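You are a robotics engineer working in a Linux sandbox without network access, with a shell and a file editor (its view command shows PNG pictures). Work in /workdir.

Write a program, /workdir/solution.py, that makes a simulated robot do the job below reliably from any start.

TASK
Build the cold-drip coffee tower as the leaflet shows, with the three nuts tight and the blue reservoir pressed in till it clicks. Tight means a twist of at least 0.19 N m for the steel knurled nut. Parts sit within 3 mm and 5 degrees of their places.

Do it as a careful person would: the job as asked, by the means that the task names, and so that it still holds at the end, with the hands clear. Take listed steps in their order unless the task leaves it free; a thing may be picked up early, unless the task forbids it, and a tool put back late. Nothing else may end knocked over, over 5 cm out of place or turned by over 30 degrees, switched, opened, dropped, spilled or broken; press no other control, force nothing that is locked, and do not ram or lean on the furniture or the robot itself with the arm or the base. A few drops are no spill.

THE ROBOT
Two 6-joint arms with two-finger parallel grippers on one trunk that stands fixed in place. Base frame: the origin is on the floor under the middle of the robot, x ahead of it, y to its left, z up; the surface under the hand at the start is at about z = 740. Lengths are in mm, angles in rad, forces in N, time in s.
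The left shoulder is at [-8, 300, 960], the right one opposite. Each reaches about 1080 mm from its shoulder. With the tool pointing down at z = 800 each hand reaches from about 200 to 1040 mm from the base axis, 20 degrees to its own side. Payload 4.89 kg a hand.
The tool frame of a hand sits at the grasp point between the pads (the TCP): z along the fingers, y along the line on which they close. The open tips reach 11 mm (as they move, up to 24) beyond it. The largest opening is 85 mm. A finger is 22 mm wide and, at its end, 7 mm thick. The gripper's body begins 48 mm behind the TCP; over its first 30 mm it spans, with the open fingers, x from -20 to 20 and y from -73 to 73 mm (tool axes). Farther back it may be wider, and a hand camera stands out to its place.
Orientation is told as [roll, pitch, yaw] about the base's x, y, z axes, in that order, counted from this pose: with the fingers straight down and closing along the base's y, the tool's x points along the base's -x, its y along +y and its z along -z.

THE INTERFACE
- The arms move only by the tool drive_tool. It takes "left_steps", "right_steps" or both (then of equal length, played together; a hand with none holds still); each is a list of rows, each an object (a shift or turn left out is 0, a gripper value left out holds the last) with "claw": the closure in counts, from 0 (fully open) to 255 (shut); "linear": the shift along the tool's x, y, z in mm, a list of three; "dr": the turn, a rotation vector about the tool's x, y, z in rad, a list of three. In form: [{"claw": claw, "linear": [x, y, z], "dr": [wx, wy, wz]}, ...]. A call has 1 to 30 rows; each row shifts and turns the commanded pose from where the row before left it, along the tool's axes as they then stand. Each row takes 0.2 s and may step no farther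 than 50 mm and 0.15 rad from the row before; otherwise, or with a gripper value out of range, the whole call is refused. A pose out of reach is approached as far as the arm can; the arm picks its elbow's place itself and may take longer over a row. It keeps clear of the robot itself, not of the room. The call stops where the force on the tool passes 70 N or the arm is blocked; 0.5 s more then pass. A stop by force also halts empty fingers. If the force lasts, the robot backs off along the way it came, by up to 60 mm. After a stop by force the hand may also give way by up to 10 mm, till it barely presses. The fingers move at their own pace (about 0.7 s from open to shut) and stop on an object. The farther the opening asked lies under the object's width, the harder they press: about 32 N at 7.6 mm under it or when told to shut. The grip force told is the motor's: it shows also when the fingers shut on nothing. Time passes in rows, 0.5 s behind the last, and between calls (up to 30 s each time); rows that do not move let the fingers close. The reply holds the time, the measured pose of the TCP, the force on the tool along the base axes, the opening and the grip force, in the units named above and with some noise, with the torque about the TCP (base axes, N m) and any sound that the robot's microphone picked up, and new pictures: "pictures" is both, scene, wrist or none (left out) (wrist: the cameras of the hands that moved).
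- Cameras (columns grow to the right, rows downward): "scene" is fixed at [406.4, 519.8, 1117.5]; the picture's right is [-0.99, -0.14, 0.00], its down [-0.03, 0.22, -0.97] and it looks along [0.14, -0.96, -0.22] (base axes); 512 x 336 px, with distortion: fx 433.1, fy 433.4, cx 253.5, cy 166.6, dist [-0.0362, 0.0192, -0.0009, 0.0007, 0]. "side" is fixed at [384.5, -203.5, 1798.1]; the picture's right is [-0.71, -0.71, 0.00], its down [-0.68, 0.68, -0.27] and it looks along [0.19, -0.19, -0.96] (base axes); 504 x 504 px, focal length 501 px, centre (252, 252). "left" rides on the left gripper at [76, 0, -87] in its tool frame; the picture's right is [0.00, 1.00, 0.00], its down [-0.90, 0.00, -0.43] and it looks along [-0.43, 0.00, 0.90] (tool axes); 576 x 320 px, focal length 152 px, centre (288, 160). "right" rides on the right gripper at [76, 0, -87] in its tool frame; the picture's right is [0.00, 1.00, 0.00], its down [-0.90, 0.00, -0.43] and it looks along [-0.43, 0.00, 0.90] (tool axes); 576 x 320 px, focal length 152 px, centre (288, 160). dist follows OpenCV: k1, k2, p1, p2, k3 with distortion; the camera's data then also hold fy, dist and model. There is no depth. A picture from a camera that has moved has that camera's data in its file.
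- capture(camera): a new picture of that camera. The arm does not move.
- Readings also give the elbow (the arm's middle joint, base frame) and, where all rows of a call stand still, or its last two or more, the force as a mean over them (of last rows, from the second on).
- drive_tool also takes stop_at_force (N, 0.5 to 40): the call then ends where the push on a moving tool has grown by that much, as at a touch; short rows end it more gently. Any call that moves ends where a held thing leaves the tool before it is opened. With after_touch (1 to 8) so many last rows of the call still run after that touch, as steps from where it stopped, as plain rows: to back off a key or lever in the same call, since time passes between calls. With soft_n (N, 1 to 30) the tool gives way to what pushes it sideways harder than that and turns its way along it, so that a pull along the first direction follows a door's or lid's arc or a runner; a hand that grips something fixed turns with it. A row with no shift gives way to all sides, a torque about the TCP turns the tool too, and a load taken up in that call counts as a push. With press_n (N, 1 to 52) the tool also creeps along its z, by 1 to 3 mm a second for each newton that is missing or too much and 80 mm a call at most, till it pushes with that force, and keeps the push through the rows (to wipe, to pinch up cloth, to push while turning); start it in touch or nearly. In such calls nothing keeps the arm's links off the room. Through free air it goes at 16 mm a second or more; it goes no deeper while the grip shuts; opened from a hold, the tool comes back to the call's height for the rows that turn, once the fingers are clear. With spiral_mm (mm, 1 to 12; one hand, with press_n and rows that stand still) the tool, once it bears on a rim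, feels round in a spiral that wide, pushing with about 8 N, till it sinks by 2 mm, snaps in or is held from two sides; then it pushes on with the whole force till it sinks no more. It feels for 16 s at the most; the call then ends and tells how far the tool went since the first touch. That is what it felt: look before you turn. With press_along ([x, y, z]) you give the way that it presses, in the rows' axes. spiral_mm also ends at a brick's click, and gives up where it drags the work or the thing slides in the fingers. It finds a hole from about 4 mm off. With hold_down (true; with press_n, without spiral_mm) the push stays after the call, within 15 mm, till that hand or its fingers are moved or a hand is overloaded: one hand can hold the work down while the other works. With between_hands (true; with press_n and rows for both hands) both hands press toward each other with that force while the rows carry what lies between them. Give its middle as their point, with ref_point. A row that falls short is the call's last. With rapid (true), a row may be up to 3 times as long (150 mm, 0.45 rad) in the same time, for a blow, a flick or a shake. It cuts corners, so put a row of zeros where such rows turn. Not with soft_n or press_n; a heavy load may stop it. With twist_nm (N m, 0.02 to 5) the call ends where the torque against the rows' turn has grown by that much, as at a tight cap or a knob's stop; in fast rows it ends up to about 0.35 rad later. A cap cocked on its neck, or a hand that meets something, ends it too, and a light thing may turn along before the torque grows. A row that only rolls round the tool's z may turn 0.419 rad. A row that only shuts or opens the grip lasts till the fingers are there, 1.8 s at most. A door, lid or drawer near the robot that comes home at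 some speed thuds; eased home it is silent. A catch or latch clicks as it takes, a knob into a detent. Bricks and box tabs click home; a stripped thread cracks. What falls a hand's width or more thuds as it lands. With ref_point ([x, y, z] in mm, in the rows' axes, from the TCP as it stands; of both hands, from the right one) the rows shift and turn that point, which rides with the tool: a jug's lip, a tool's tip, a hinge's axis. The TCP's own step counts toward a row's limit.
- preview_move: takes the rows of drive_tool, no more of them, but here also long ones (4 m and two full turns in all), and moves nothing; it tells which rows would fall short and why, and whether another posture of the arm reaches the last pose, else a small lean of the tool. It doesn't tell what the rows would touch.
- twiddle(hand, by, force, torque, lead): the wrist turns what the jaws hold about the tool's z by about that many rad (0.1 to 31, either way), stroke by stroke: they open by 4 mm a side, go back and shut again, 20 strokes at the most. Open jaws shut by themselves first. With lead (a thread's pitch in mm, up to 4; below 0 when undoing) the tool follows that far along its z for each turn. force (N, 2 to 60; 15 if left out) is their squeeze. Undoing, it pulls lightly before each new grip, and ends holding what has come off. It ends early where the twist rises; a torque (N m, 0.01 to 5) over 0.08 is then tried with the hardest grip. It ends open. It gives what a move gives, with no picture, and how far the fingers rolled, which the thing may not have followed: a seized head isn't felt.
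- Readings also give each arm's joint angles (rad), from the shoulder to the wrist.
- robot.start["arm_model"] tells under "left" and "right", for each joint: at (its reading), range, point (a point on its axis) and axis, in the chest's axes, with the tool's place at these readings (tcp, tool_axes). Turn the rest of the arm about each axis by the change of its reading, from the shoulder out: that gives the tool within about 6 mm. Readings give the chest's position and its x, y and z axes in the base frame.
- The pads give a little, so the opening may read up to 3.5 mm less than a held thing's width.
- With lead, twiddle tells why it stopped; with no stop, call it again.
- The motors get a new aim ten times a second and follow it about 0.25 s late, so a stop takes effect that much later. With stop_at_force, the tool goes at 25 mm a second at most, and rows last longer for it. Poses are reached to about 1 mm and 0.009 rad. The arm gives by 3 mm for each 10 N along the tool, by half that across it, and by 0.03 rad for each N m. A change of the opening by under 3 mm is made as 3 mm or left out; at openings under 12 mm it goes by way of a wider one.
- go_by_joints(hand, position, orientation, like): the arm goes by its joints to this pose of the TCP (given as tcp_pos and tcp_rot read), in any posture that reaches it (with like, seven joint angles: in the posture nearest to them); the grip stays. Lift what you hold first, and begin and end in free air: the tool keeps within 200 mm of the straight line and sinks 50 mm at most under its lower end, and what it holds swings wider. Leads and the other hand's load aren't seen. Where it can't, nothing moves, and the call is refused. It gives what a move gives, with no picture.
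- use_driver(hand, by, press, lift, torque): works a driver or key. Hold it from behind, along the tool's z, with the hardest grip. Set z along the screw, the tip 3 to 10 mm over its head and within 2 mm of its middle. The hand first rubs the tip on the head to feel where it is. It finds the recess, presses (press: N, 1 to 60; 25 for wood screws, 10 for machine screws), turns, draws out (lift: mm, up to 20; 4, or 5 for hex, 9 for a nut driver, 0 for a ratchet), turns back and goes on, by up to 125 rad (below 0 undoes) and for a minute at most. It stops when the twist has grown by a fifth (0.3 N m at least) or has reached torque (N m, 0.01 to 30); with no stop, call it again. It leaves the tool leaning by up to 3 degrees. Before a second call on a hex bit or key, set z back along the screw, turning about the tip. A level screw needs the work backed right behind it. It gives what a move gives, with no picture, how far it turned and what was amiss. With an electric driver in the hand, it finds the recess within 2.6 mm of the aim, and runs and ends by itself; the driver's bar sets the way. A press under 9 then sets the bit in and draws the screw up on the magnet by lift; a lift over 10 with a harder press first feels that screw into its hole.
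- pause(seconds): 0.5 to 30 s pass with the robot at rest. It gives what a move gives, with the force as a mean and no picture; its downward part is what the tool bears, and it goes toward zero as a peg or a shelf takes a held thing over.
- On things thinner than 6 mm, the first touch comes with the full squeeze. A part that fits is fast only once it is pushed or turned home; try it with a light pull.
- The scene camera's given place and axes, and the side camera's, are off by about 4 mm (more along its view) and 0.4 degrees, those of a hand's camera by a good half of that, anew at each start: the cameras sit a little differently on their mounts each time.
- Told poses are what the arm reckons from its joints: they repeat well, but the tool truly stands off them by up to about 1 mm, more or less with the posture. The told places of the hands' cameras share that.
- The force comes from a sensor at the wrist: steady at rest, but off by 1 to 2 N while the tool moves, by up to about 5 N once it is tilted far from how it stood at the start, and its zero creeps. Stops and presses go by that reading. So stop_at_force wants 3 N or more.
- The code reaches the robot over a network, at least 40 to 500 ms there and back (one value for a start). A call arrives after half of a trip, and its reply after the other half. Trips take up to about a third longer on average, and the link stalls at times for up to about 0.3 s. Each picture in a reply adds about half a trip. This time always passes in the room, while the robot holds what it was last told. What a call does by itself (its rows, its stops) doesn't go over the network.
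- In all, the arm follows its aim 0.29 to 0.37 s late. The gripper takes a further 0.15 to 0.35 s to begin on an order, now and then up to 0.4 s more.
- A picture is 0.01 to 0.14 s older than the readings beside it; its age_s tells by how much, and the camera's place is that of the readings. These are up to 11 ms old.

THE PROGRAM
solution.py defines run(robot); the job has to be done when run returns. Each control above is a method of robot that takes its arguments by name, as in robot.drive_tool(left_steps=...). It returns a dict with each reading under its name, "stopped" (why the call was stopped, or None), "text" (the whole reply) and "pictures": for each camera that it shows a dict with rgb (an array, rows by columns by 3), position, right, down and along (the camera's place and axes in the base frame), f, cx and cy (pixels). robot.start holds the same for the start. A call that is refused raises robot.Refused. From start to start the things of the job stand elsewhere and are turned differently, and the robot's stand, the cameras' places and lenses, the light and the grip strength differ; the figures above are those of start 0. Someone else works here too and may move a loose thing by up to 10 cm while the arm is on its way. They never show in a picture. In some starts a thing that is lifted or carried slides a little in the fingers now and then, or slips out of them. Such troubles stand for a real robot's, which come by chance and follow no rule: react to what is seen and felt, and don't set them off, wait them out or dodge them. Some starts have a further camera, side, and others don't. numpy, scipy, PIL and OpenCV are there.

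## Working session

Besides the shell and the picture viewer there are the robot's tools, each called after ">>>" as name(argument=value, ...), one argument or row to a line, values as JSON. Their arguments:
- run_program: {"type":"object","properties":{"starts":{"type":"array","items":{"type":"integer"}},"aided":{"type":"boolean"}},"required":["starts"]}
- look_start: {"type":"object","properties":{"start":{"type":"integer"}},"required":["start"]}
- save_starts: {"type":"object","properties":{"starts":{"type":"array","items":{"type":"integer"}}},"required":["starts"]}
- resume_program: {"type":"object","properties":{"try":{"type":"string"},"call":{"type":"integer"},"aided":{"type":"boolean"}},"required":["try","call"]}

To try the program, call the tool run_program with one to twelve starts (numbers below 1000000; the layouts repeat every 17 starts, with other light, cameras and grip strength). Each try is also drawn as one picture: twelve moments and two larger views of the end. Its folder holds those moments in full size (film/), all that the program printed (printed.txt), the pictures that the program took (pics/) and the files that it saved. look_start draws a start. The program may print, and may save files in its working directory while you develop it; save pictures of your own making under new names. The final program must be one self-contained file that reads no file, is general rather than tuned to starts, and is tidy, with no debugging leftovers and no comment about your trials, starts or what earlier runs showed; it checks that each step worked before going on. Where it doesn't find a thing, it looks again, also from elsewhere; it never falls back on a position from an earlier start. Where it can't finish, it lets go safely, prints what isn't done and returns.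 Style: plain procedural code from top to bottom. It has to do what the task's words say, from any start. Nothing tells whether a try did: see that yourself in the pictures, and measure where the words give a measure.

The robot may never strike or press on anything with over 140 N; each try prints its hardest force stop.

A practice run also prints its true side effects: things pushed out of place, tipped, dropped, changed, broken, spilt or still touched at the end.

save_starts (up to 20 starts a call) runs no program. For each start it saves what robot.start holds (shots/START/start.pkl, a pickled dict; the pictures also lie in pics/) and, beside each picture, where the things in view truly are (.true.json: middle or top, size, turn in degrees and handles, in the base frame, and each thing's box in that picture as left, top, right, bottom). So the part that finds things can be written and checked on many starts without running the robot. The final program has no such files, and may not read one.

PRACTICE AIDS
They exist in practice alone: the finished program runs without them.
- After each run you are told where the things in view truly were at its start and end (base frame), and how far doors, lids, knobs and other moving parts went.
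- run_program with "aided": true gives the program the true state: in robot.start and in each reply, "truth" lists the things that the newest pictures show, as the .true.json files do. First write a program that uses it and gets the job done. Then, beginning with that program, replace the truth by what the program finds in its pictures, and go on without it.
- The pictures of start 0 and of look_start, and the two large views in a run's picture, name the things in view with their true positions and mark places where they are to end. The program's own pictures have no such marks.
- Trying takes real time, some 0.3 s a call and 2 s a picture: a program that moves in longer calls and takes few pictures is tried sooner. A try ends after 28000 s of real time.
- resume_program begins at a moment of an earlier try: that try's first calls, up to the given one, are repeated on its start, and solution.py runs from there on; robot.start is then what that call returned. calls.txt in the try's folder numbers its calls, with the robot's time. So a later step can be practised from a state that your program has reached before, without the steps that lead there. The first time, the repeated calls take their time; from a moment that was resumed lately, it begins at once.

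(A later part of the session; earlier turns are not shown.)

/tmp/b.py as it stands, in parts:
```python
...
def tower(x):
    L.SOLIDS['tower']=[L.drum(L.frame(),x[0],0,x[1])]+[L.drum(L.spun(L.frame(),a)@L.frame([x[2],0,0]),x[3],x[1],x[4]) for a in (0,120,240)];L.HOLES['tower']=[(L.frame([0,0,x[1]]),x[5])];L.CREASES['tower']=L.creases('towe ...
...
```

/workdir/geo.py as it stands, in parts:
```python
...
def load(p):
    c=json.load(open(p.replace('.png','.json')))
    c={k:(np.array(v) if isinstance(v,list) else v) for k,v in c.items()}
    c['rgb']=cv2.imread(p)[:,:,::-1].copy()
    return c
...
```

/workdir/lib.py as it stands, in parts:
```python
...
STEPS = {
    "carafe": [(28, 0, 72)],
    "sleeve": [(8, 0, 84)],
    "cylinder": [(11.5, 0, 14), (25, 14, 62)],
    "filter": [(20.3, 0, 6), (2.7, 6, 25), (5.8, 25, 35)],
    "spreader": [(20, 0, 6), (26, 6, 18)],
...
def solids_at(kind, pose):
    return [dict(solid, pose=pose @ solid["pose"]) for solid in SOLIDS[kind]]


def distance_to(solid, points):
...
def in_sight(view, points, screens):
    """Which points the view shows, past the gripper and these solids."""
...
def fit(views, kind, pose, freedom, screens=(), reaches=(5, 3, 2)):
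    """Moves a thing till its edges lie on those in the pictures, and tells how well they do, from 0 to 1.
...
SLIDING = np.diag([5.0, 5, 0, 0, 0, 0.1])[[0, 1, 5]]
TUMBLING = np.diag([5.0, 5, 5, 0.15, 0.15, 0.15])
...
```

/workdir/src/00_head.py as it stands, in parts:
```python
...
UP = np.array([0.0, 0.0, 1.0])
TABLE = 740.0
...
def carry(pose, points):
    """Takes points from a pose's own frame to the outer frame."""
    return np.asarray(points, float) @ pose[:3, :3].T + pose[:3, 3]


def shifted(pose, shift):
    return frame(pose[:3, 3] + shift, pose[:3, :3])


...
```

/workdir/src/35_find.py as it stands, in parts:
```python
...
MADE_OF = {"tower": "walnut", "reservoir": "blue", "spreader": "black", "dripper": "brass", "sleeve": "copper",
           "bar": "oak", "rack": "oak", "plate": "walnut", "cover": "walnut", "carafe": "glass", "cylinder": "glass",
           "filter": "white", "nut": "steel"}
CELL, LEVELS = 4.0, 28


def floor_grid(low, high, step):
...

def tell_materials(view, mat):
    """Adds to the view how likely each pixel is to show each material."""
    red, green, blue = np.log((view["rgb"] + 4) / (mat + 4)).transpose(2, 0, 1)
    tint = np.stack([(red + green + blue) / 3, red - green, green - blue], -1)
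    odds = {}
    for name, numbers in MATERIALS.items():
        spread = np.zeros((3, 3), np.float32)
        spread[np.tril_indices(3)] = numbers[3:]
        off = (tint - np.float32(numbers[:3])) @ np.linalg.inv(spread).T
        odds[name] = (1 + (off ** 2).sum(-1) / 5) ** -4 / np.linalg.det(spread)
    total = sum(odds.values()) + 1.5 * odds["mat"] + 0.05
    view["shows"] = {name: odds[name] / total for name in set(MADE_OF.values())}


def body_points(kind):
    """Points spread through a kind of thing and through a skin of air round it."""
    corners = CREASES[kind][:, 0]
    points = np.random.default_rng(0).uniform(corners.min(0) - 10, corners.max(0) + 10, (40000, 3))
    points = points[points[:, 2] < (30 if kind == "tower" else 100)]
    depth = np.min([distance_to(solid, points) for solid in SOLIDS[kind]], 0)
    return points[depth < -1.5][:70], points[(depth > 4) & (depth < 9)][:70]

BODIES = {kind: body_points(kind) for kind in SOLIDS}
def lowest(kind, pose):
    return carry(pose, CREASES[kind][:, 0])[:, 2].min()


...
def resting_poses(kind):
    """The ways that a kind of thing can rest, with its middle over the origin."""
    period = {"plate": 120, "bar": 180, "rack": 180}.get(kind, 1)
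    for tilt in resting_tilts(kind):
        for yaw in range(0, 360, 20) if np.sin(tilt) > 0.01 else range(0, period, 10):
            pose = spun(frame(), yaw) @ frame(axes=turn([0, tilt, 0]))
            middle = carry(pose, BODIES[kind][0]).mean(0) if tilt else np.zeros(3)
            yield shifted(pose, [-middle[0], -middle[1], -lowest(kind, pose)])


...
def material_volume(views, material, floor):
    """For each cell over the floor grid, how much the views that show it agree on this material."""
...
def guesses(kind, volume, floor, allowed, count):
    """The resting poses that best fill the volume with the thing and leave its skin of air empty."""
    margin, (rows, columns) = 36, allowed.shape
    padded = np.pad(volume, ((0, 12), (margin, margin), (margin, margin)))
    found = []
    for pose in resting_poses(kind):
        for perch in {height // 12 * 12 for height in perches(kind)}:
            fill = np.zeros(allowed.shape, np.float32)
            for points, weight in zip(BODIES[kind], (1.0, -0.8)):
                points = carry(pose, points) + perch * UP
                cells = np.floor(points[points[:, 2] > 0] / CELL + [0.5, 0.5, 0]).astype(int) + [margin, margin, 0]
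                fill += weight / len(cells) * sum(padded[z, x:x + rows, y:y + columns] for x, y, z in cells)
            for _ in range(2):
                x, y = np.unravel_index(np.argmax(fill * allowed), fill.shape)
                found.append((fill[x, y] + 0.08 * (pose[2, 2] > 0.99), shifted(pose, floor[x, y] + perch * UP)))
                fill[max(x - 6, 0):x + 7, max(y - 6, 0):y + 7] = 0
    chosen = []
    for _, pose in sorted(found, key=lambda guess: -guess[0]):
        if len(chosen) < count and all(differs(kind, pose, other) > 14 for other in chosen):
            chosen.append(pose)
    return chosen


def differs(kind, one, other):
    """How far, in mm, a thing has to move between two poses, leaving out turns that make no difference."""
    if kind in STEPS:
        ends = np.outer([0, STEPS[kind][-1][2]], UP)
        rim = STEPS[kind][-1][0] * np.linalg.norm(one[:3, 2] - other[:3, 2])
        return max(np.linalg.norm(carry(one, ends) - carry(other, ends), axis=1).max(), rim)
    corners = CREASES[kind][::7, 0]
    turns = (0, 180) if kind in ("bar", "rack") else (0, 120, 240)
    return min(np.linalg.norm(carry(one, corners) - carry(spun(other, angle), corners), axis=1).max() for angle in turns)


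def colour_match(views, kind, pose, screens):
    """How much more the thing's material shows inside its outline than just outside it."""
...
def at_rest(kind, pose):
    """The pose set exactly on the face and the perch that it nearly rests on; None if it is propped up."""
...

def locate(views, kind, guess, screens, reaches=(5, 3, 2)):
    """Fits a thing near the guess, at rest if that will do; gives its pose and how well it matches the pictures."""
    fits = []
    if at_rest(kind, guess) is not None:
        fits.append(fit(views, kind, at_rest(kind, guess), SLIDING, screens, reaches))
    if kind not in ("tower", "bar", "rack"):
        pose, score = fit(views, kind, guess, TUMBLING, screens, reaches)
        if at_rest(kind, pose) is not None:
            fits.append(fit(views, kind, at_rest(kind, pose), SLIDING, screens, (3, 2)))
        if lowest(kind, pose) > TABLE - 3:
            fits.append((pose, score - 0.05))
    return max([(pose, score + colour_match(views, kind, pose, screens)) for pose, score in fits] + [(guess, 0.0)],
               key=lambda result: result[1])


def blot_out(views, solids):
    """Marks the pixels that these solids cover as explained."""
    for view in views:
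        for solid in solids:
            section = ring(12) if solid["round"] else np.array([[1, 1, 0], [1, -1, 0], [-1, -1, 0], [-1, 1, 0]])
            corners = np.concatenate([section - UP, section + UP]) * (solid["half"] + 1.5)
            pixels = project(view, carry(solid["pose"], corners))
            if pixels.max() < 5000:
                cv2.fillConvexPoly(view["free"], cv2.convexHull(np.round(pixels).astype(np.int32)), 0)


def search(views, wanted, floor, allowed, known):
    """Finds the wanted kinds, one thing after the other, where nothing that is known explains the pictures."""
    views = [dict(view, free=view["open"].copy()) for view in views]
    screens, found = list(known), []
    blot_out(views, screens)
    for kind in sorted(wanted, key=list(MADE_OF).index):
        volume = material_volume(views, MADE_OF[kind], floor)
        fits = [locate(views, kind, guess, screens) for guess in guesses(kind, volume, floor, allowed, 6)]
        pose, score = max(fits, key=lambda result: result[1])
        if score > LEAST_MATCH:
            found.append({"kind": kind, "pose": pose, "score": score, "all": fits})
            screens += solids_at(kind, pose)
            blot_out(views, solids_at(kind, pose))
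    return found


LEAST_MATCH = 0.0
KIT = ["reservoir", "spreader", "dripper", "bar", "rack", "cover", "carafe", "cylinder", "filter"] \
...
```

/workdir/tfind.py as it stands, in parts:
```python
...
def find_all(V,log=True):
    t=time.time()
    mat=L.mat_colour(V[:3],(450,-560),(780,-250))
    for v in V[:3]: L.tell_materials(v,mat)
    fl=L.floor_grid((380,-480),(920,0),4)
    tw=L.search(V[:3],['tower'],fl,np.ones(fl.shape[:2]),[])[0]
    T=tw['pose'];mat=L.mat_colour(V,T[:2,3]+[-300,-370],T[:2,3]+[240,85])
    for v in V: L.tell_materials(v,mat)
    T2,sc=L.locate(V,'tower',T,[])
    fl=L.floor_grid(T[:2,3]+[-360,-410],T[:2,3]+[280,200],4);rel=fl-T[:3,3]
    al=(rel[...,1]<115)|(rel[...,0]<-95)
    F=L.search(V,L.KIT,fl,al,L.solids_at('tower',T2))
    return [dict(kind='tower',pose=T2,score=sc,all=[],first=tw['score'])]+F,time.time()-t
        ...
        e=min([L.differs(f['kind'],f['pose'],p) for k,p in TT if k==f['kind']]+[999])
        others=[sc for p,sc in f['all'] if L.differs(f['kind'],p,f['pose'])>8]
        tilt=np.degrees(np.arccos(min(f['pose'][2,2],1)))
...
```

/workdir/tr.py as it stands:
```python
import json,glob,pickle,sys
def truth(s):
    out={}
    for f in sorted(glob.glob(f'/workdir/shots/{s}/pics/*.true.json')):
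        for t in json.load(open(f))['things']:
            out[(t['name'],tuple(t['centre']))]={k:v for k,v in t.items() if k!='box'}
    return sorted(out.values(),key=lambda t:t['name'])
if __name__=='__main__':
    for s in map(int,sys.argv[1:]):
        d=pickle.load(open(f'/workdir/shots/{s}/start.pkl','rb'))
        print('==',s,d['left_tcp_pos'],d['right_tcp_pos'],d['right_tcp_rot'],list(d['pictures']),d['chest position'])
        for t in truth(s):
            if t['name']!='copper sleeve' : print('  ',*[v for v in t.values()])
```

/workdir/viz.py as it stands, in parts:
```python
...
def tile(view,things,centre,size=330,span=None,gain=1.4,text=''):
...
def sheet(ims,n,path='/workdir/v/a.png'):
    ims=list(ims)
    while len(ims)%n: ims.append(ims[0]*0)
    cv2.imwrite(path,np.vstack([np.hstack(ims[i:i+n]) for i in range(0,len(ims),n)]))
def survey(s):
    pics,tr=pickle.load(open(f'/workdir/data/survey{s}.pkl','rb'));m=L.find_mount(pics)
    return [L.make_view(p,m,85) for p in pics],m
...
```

View /workdir/v/a.png

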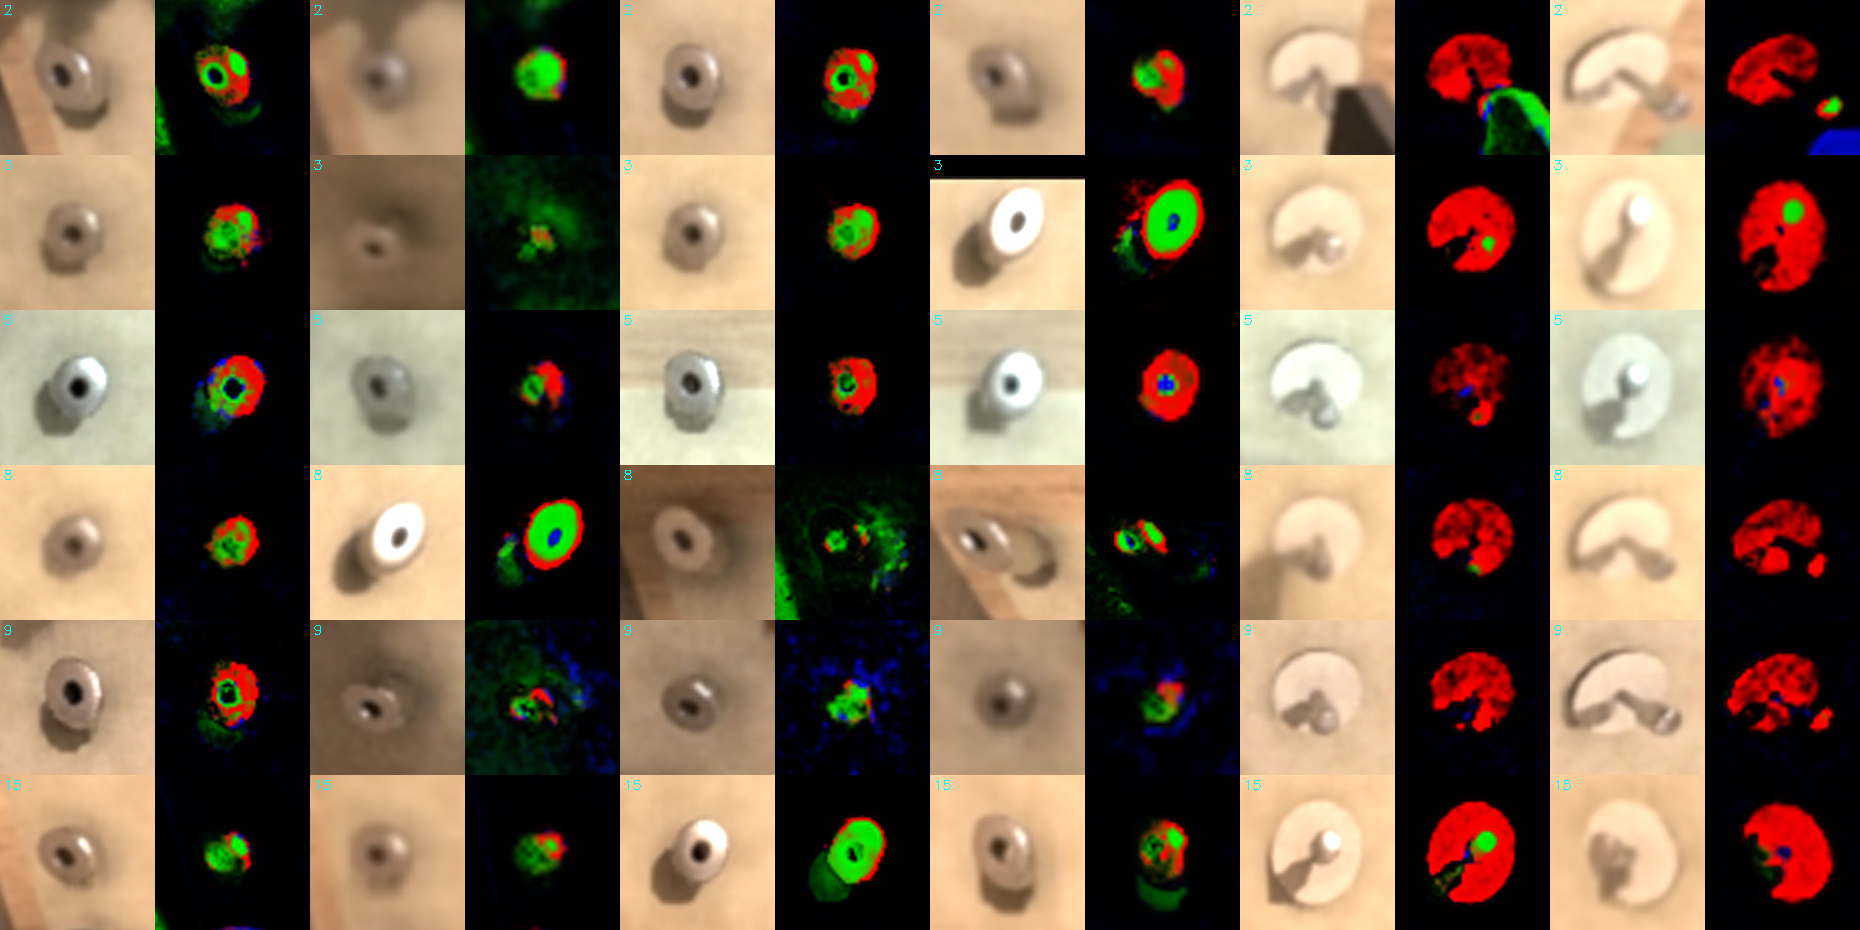

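```bash
cd /workdir && python3 - <<'EOF'
s=open('src/35_find.py').read()
s=s.replace('''def tell_materials(view, mat):
    """Adds to the view how likely each pixel is to show each material."""''','''def on_bench(tower, points):
    """Which points on the table are within this kit's part of the bench."""
    x, y, _ = np.moveaxis(points - tower[:3, 3], -1, 0)
    return (x > BENCH_FRONT) & (x < LEAFLET_FOOT) & (y > WALL) & (y < np.where(x < NEIGHBOUR[0], 220, NEIGHBOUR[1]))


def tell_materials(view, mat, tower=None):
    """Adds to the view how likely each pixel is to show each material; pale ones are told only against the bench."""''')
s=s.replace('''set(MADE_OF.values())}
''','''set(MADE_OF.values())}
    view["shows"]["steel"] += view["shows"]["white"]
    if tower is not None:
        pixels = np.stack(np.meshgrid(np.arange(tint.shape[1]), np.arange(tint.shape[0])), -1)
        rays = np.dstack([(pixels - view["middle"]) / view["f"], np.ones(tint.shape[:2])]) @ view["pose"][:3, :3].T
        eye = view["pose"][:3, 3]
        bench = on_bench(tower, eye + rays * (TABLE - eye[2]) / np.minimum(rays[..., 2:], -1e-3))
        for name in ("steel", "white", "glass"):
            view["shows"][name] *= bench
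''')
s=s.replace('CELL, LEVELS = 4.0, 28','''CELL, LEVELS = 4.0, 28
# The bench round the tower's fixed base: its front edge, the leaflet's foot, the wall and the next kit's near corner.
BENCH_FRONT, LEAFLET_FOOT, WALL, NEIGHBOUR = -350.0, 256.0, -400.0, (-85.0, 118.0)''')
a=s.index('            for _ in range(2):');b=s.index('def differs(')
s=s[:a]+'''            for _ in range(count + 1):
                x, y = np.unravel_index(np.argmax(fill * allowed), fill.shape)
                guess = shifted(pose, floor[x, y] + perch * UP)
                found.append((fill[x, y] + likeliness(kind, guess), guess))
                fill[max(x - 6, 0):x + 7, max(y - 6, 0):y + 7] = 0
    spots = []
    for fill, pose in sorted(found, key=lambda guess: -guess[0]):
        middle = middle_of(kind, pose)
        spot = next((spot for spot in spots if np.linalg.norm((spot["middle"] - middle)[:2]) < 24), None)
        if spot is None and len(spots) < count + 2 and (len(spots) < count or fill > 0.4 * spots[count - 1]["fill"]):
            spots.append({"middle": middle, "fill": fill, "poses": [pose]})
        elif spot and fill > 0.75 * spot["fill"] and len(spot["poses"]) < 12:
            spot["poses"].append(pose)
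    return [pose for spot in spots for pose in spot["poses"]]


def middle_of(kind, pose):
    return carry(pose, BODIES[kind][0].mean(0) * UP)


def likeliness(kind, pose):
    """What speaks for a pose beforehand: things mostly stand the right way up, and seldom on their heads."""
    return 0.1 if pose[2, 2] > 0.999 else -0.1 if pose[2, 2] < -0.9 and kind in STEPS else 0.0


'''+s[b:]
s=s.replace('middle = carry(pose, BODIES[kind][0]).mean(0) if tilt else np.zeros(3)','middle = middle_of(kind, pose)').replace('middle = carry(pose, BODIES[kind][0]).mean(0)','middle = middle_of(kind, pose)')
a=s.index('def locate(');b=s.index('def blot_out(')
s=s[:a]+'''def locate(views, kind, guess, screens, reaches=(5, 3, 2)):
    """Fits a thing near the guess, at rest if that will do; gives its pose and how well it matches the pictures."""
    body = carry(guess, BODIES[kind][0])
    views = sorted(views, key=lambda view: np.linalg.norm(view["pose"][:3, 3] - body[0]) / (0.01 + in_sight(view, body, []).mean()))[:6]
    fits = []
    if at_rest(kind, guess) is not None:
        fits.append(fit(views, kind, at_rest(kind, guess), SLIDING, screens, reaches))
    if kind not in ("tower", "bar", "rack"):
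        pose, score = fit(views, kind, guess, TUMBLING, screens, reaches)
        if at_rest(kind, pose) is not None:
            fits.append(fit(views, kind, at_rest(kind, pose), SLIDING, screens, (3, 2)))
        if lowest(kind, pose) > TABLE - 3:
            fits.append((pose, score - 0.05))
    rated = [(pose, score + 0.5 * (colour_match(views, kind, pose, screens) + likeliness(kind, pose))) for pose, score in fits]
    return max(rated + [(guess, 0.0)], key=lambda result: result[1])


def overlap(kind, pose, solids):
    """The share of a thing that would lie inside these solids."""
    body = carry(pose, BODIES[kind][0])
    return np.mean(np.min([distance_to(solid, body) for solid in solids] + [np.ones(len(body))], 0) < 0)


'''+s[b:]
a=s.index('    for kind in sorted(wanted');b=s.index('LEAST_MATCH = 0.0')
s=s[:a]+'''    for kind in (kind for kind in MADE_OF if kind in wanted):
        count = wanted.count(kind)
        volume = material_volume(views, MADE_OF[kind], floor)
        fits = [locate(views, kind, guess, screens) for guess in guesses(kind, volume, floor, allowed, count)]
        for pose, score in sorted(fits, key=lambda result: -result[1]):
            if count and score > LEAST_MATCH and overlap(kind, pose, screens) < 0.08:
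                found.append({"kind": kind, "pose": pose, "score": score, "all": fits})
                screens += solids_at(kind, pose)
                blot_out(views, solids_at(kind, pose))
                count -= 1
    return found


'''+s[b:]
open('src/35_find.py','w').write(s)
s=open('tfind.py').read()
s=s.replace("for v in V: L.tell_materials(v,mat)\n    T2","for v in V: L.tell_materials(v,mat,T)\n    T2").replace("al=(rel[...,1]<115)|(rel[...,0]<-95)","al=L.on_bench(T,fl)")
s=s.replace("if L.differs(f['kind'],p,f['pose'])>8]","if all(L.differs(f['kind'],p,g['pose'])>8 for g in F if g['kind']==f['kind'])]")
open('tfind.py','w').write(s)
EOF
./mk; export OMP_NUM_THREADS=1; (python3 tfind.py 0 1 2 3 4 5 6 7 8 > /tmp/o1 2>&1 &  python3 tfind.py 9 10 11 12 13 14 15 16 > /tmp/o2 2>&1; wait; cat /tmp/o1 /tmp/o2)
```

```text
0 29s  tow 1.09/0.00; res 1.00/0.82 t90 z12; spr 1.05/0.74; dri 1.02/0.74; sle 1.04/0.92; sle 1.02/0.92; sle 0.98/0.92; sle 0.93/0.92; sle 0.93/0.92; sle 0.91/0.92; bar 1.23/0.87; rac 1.19/0.62; pla 1.20/0.89; pla 1.19/0.89; cov 1.16/0.69 t0 z-2; car 0.78/0.61; cyl 0.78/0.57; fil 0.91/0.56; nut 1.07/0.75; nut 0.94/0.75 e86; nut 0.68/0.75;
1 30s  tow 1.10/0.00; res 1.06/0.81 t90 z12; spr 1.10/0.55; dri 1.09/0.80; sle 1.11/1.00; sle 1.09/1.00; sle 1.08/1.00; sle 1.07/1.00; sle 1.00/1.00; sle 0.87/1.00; bar 1.28/0.88; rac 0.75/0.68; pla 1.25/0.81; pla 1.17/0.81; cov 1.21/0.69; car 0.91/0.77; cyl 0.90/0.63; fil 0.99/0.60; nut 1.02/0.73 e95; nut 1.02/0.73; nut 0.96/0.73;
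2 26s  tow 0.96/0.00; res 0.90/0.73 t90 z0; spr 0.86/0.68; dri 0.88/0.88 t47 z0; sle 1.01/0.93; sle 0.97/0.93; sle 0.92/0.93; sle 0.91/0.93; sle 0.86/0.93; sle 0.82/0.93; bar 1.05/0.79; rac 0.57/0.54; pla 1.03/0.71 t0 z-3; pla 1.03/0.71; cov 0.98/0.70; car 0.79/0.60; cyl 0.79/0.61; fil 0.86/0.39; nut 0.95/0.83 e248; nut 0.78/0.83; nut 0.73/0.83;
3 29s  tow 0.93/0.00; res 0.66/0.65 t31 z0; spr 0.86/0.56; dri 0.91/0.74 e3; sle 0.97/0.89; sle 0.90/0.89; sle 0.89/0.89; sle 0.86/0.89; sle 0.85/0.89; sle 0.84/0.89 e3; bar 0.95/0.79; rac 0.61/0.57; pla 1.06/0.80; pla 1.02/0.80; cov 1.03/0.67; car 0.73/0.58; cyl 0.46/0.45 e10 t7 z16; fil 0.84/0.48; nut 0.85/0.72 e103; nut 0.84/0.72; nut 0.80/0.72;
4 27s  tow 1.10/0.00; res 0.89/0.76 t31 z0; spr 1.10/0.53; dri 1.04/0.76; sle 1.14/0.98; sle 1.11/0.98; sle 1.07/0.98; sle 1.02/0.98; sle 0.92/0.98; sle 0.84/0.98 e13 t2 z-1; bar 1.22/0.84; rac 0.67/0.60; pla 1.24/0.83; pla 1.24/0.83; cov 1.15/0.60 t2 z-2; car 0.90/0.65; cyl 0.88/0.62 e3; fil 1.00/0.51; nut 1.07/0.77 e173; nut 1.03/0.77; nut 0.99/0.77;
5 30s  tow 1.04/0.00; res 1.05/0.98 t90 z0; spr 1.04/0.57; dri 1.01/0.80; sle 1.06/0.94; sle 1.01/0.94; sle 1.00/0.94; sle 0.98/0.94; sle 0.97/0.94; sle 0.93/0.94; bar 1.16/0.83; rac 1.15/0.69; pla 1.18/0.75; pla 1.11/0.75; cov 1.14/0.67; car 0.84/0.72; cyl 0.85/0.64; fil 0.93/0.43; nut 0.99/0.73; nut 0.95/0.73; nut 0.85/0.73 e57;
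6 29s  tow 1.02/0.00; res 0.75/0.71 t90 z0; spr 0.89/0.56; dri 0.98/0.75; sle 0.99/0.91; sle 0.93/0.91; sle 0.91/0.91; sle 0.90/0.91; sle 0.88/0.91; sle 0.87/0.91; bar 0.81/0.68; rac 1.13/0.63; pla 1.09/0.49; pla 1.08/0.49; cov 1.07/0.68; car 0.80/0.60; cyl 0.75/0.54; fil 0.91/0.46; nut 0.92/0.74 e150; nut 0.84/0.74; nut 0.72/0.74;
7 30s  tow 1.12/0.00; res 1.11/0.77 t90 z0; spr 1.06/0.74; dri 1.02/0.71; sle 1.13/0.98; sle 1.10/0.98; sle 1.05/0.98; sle 1.01/0.98; sle 0.99/0.98; sle 0.89/0.98 e16; bar 1.27/0.90; rac 1.21/0.64; pla 1.26/0.89; pla 1.21/0.89; cov 1.18/0.71; car 0.90/0.74; cyl 0.90/0.74; fil 1.09/0.76; nut 1.07/0.77; nut 0.97/0.77; nut 0.96/0.77 e63;
8 29s  tow 0.93/0.00; res 0.95/0.72 t90 z0; spr 0.72/0.64; dri 0.89/0.74 e3; sle 0.93/0.86; sle 0.90/0.86; sle 0.86/0.86; sle 0.83/0.86; sle 0.83/0.86; sle 0.82/0.86; bar 1.08/0.73; rac 1.03/0.56; pla 1.07/0.43; pla 1.05/0.43; cov 0.96/0.61; car 0.71/0.59; cyl 0.76/0.54; fil 0.79/0.46; nut 0.93/0.80; nut 0.71/0.80 e92; nut 0.49/0.80 e345 t94 z4;
9 28s  tow 0.99/0.00; res 1.01/0.97 t90 z0; spr 1.05/0.65; dri 1.02/0.71; sle 1.07/0.89; sle 1.05/0.89; sle 0.99/0.89; sle 0.99/0.89; sle 0.99/0.89; sle 0.94/0.89; bar 1.09/0.83; rac 1.09/0.54; pla 1.17/0.45 e3; pla 1.17/0.45 e3; cov 1.16/0.72; car 0.83/0.65; cyl 0.78/0.62 e4; fil 0.95/0.36; nut 0.94/0.78 e243; nut 0.88/0.78; nut 0.82/0.78;
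10 26s  tow 1.08/0.00; res 1.01/0.97 t90 z0; spr 0.93/0.71; dri 1.10/0.77; sle 1.11/0.98; sle 1.06/0.98; sle 1.02/0.98; sle 1.01/0.98; sle 0.95/0.98; sle 0.93/0.98; bar 1.23/0.85; rac 1.15/0.67; pla 1.22/0.81; pla 1.20/0.81; cov 1.17/0.75 t0 z-2; car 0.87/0.65; cyl 0.82/0.70; fil 1.00/0.37; nut 1.03/0.71; nut 0.86/0.71; nut 0.82/0.71 e225;
11 30s  tow 1.16/0.00; res 0.82/0.74; spr 0.94/0.41; dri 1.12/0.81; sle 1.17/1.01; sle 1.12/1.01; sle 1.11/1.01; sle 1.07/1.01; sle 1.04/1.01; sle 1.04/1.01; bar 1.25/0.69; rac 0.90/0.83; pla 1.30/0.86; pla 1.29/0.86; cov 1.23/0.70; car 0.78/0.64; cyl 0.87/0.63; fil 1.13/0.53; nut 1.03/0.84 e206; nut 1.02/0.84; nut 0.96/0.84;
12 30s  tow 1.11/0.00; res 1.17/0.84 t90 z0; spr 1.06/0.76; dri 1.13/0.80; sle 1.12/0.99; sle 1.06/0.99; sle 1.04/0.99; sle 1.03/0.99; sle 1.03/0.99; sle 1.02/0.99; bar 1.27/0.87; rac 1.17/0.65; pla 1.25/0.79; pla 1.24/0.79; cov 1.19/0.74; car 0.72/0.57; cyl 0.85/0.59; fil 1.09/0.37; nut 1.06/0.79; nut 1.03/0.79 e188; nut 0.87/0.79;
13 31s  tow 0.35/0.00; res 1.09/1.00 t90 z0; spr 1.03/0.00; dri 1.08/0.75; sle 1.16/0.99; sle 1.01/0.99; sle 1.00/0.99; sle 0.99/0.99; sle 0.92/0.99 e3 t1 z11; sle 0.72/0.99 e21; bar 1.28/0.95; rac 0.68/0.63; pla 1.28/1.24; pla 0.55/1.24 e245; cov 1.23/0.69; car 0.91/0.87 e3; cyl 0.62/0.59 e4; fil 0.59/0.59 e553 t90 z0; nut 1.09/0.79; nut 0.94/0.79 e104; nut 0.58/0.79 e357 t90 z0;
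14 28s  tow 1.12/0.00; res 0.98/0.73 t90 z12; spr 0.87/0.48; dri 1.03/0.75; sle 1.09/0.95; sle 1.06/0.95; sle 1.04/0.95; sle 1.03/0.95; sle 0.95/0.95; sle 0.91/0.95 t1 z11; bar 1.26/0.86; rac 1.20/0.66; pla 1.22/0.62; pla 1.20/0.62; cov 1.16/0.71; car 0.94/0.62; cyl 0.87/0.60; fil 0.95/0.40; nut 1.05/0.87 e392; nut 0.91/0.87; nut 0.84/0.87;
15 28s  tow 1.07/0.00; res 0.97/0.76 t90 z0; spr 0.98/0.62; dri 1.01/0.83; sle 1.07/0.95; sle 1.05/0.95; sle 1.00/0.95; sle 0.99/0.95; sle 0.95/0.95; sle 0.93/0.95; bar 1.15/0.84; rac 0.65/0.55; pla 1.14/0.82; pla 1.11/0.82; cov 1.13/0.72 e3 t1 z-3; car 0.88/0.76; cyl 0.81/0.56; fil 0.96/0.40; nut 1.02/0.77 e141; nut 0.96/0.77; nut 0.76/0.77;
16 31s  tow 1.13/0.00; res 1.10/0.75 t90 z0; spr 1.07/0.64; dri 1.04/0.76; sle 1.12/0.98; sle 1.08/0.98; sle 1.05/0.98; sle 0.97/0.98; sle 0.96/0.98; sle 0.93/0.98; bar 1.23/0.81; rac 0.70/0.66; pla 1.24/0.80; pla 1.24/0.80; cov 1.19/0.70 t2 z-2; car 0.92/0.90; cyl 0.88/0.61; fil 1.11/0.48; nut 1.06/0.85; nut 1.00/0.85; nut 0.84/0.85 e170;
```

```bash
cd /workdir && cat > showf.py <<'EOF'
from label import *
def show(cases,n=3,size=235,cols=8):
    ims=[]
    for s,kind,span in cases:
        V,m=survey(s);F=pickle.load(open(f'data/found{s}.pkl','rb'))
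        c=np.array(kind,float) if not isinstance(kind,str) else [L.middle_of(k,p) for k,p in F if k==kind][0]
        vs=[v for v in V if L.in_sight(v,c[None],[])[0]];vs.sort(key=lambda v:np.linalg.norm(v['pose'][:3,3]-c))
        for v in (vs+vs+vs)[:n]: ims.append(tile(v,F,c,size=size,span=span,text=f'{s} {kind}'))
    sheet(ims,cols)
if __name__=='__main__':
    show([(2,'dripper',70),(3,'reservoir',70),(4,'reservoir',70),(6,'reservoir',70),(11,'reservoir',70),(3,'cylinder',70),(13,'tower',150),(8,[520,-655,750],120),(6,'bar',130),(3,'bar',130)],4)
EOF
python3 showf.py; python3 tr.py 8 2 | grep -i 'nut\|drip'
```

```text
   black drip spreader [445.0, -442.0, 749.0] [52.0, 52.0, 18.0] 43.0 0 [740.0, 758.0]
   brass dripper [803.0, -630.0, 761.0] [34.0, 34.0, 42.0] -116.0 0 [740.0, 782.0]
   steel knurled nut [399.0, -359.0, 749.0] [25.0, 25.0, 19.0] -80.0 0 [740.0, 759.0]
   steel knurled nut [337.0, -636.0, 749.0] [25.0, 25.0, 19.0] 169.0 0 [740.0, 759.0]
   walnut reservoir cover [540.0, -601.0, 754.0] [58.0, 58.0, 28.0] -124.0 0 [740.0, 768.0]
   black drip spreader [697.0, -574.0, 749.0] [52.0, 52.0, 18.0] -103.0 0 [740.0, 758.0]
   brass dripper [888.0, -591.0, 757.0] [34.0, 34.0, 42.0] 10.0 90 [733.0, 781.0]
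   steel knurled nut [598.0, -587.0, 749.0] [25.0, 25.0, 19.0] -149.0 0 [740.0, 759.0]
   steel knurled nut [605.0, -497.0, 749.0] [25.0, 25.0, 19.0] -128.0 0 [740.0, 759.0]
   walnut reservoir cover [667.0, -417.0, 754.0] [58.0, 58.0, 28.0] 148.0 0 [740.0, 768.0]
```

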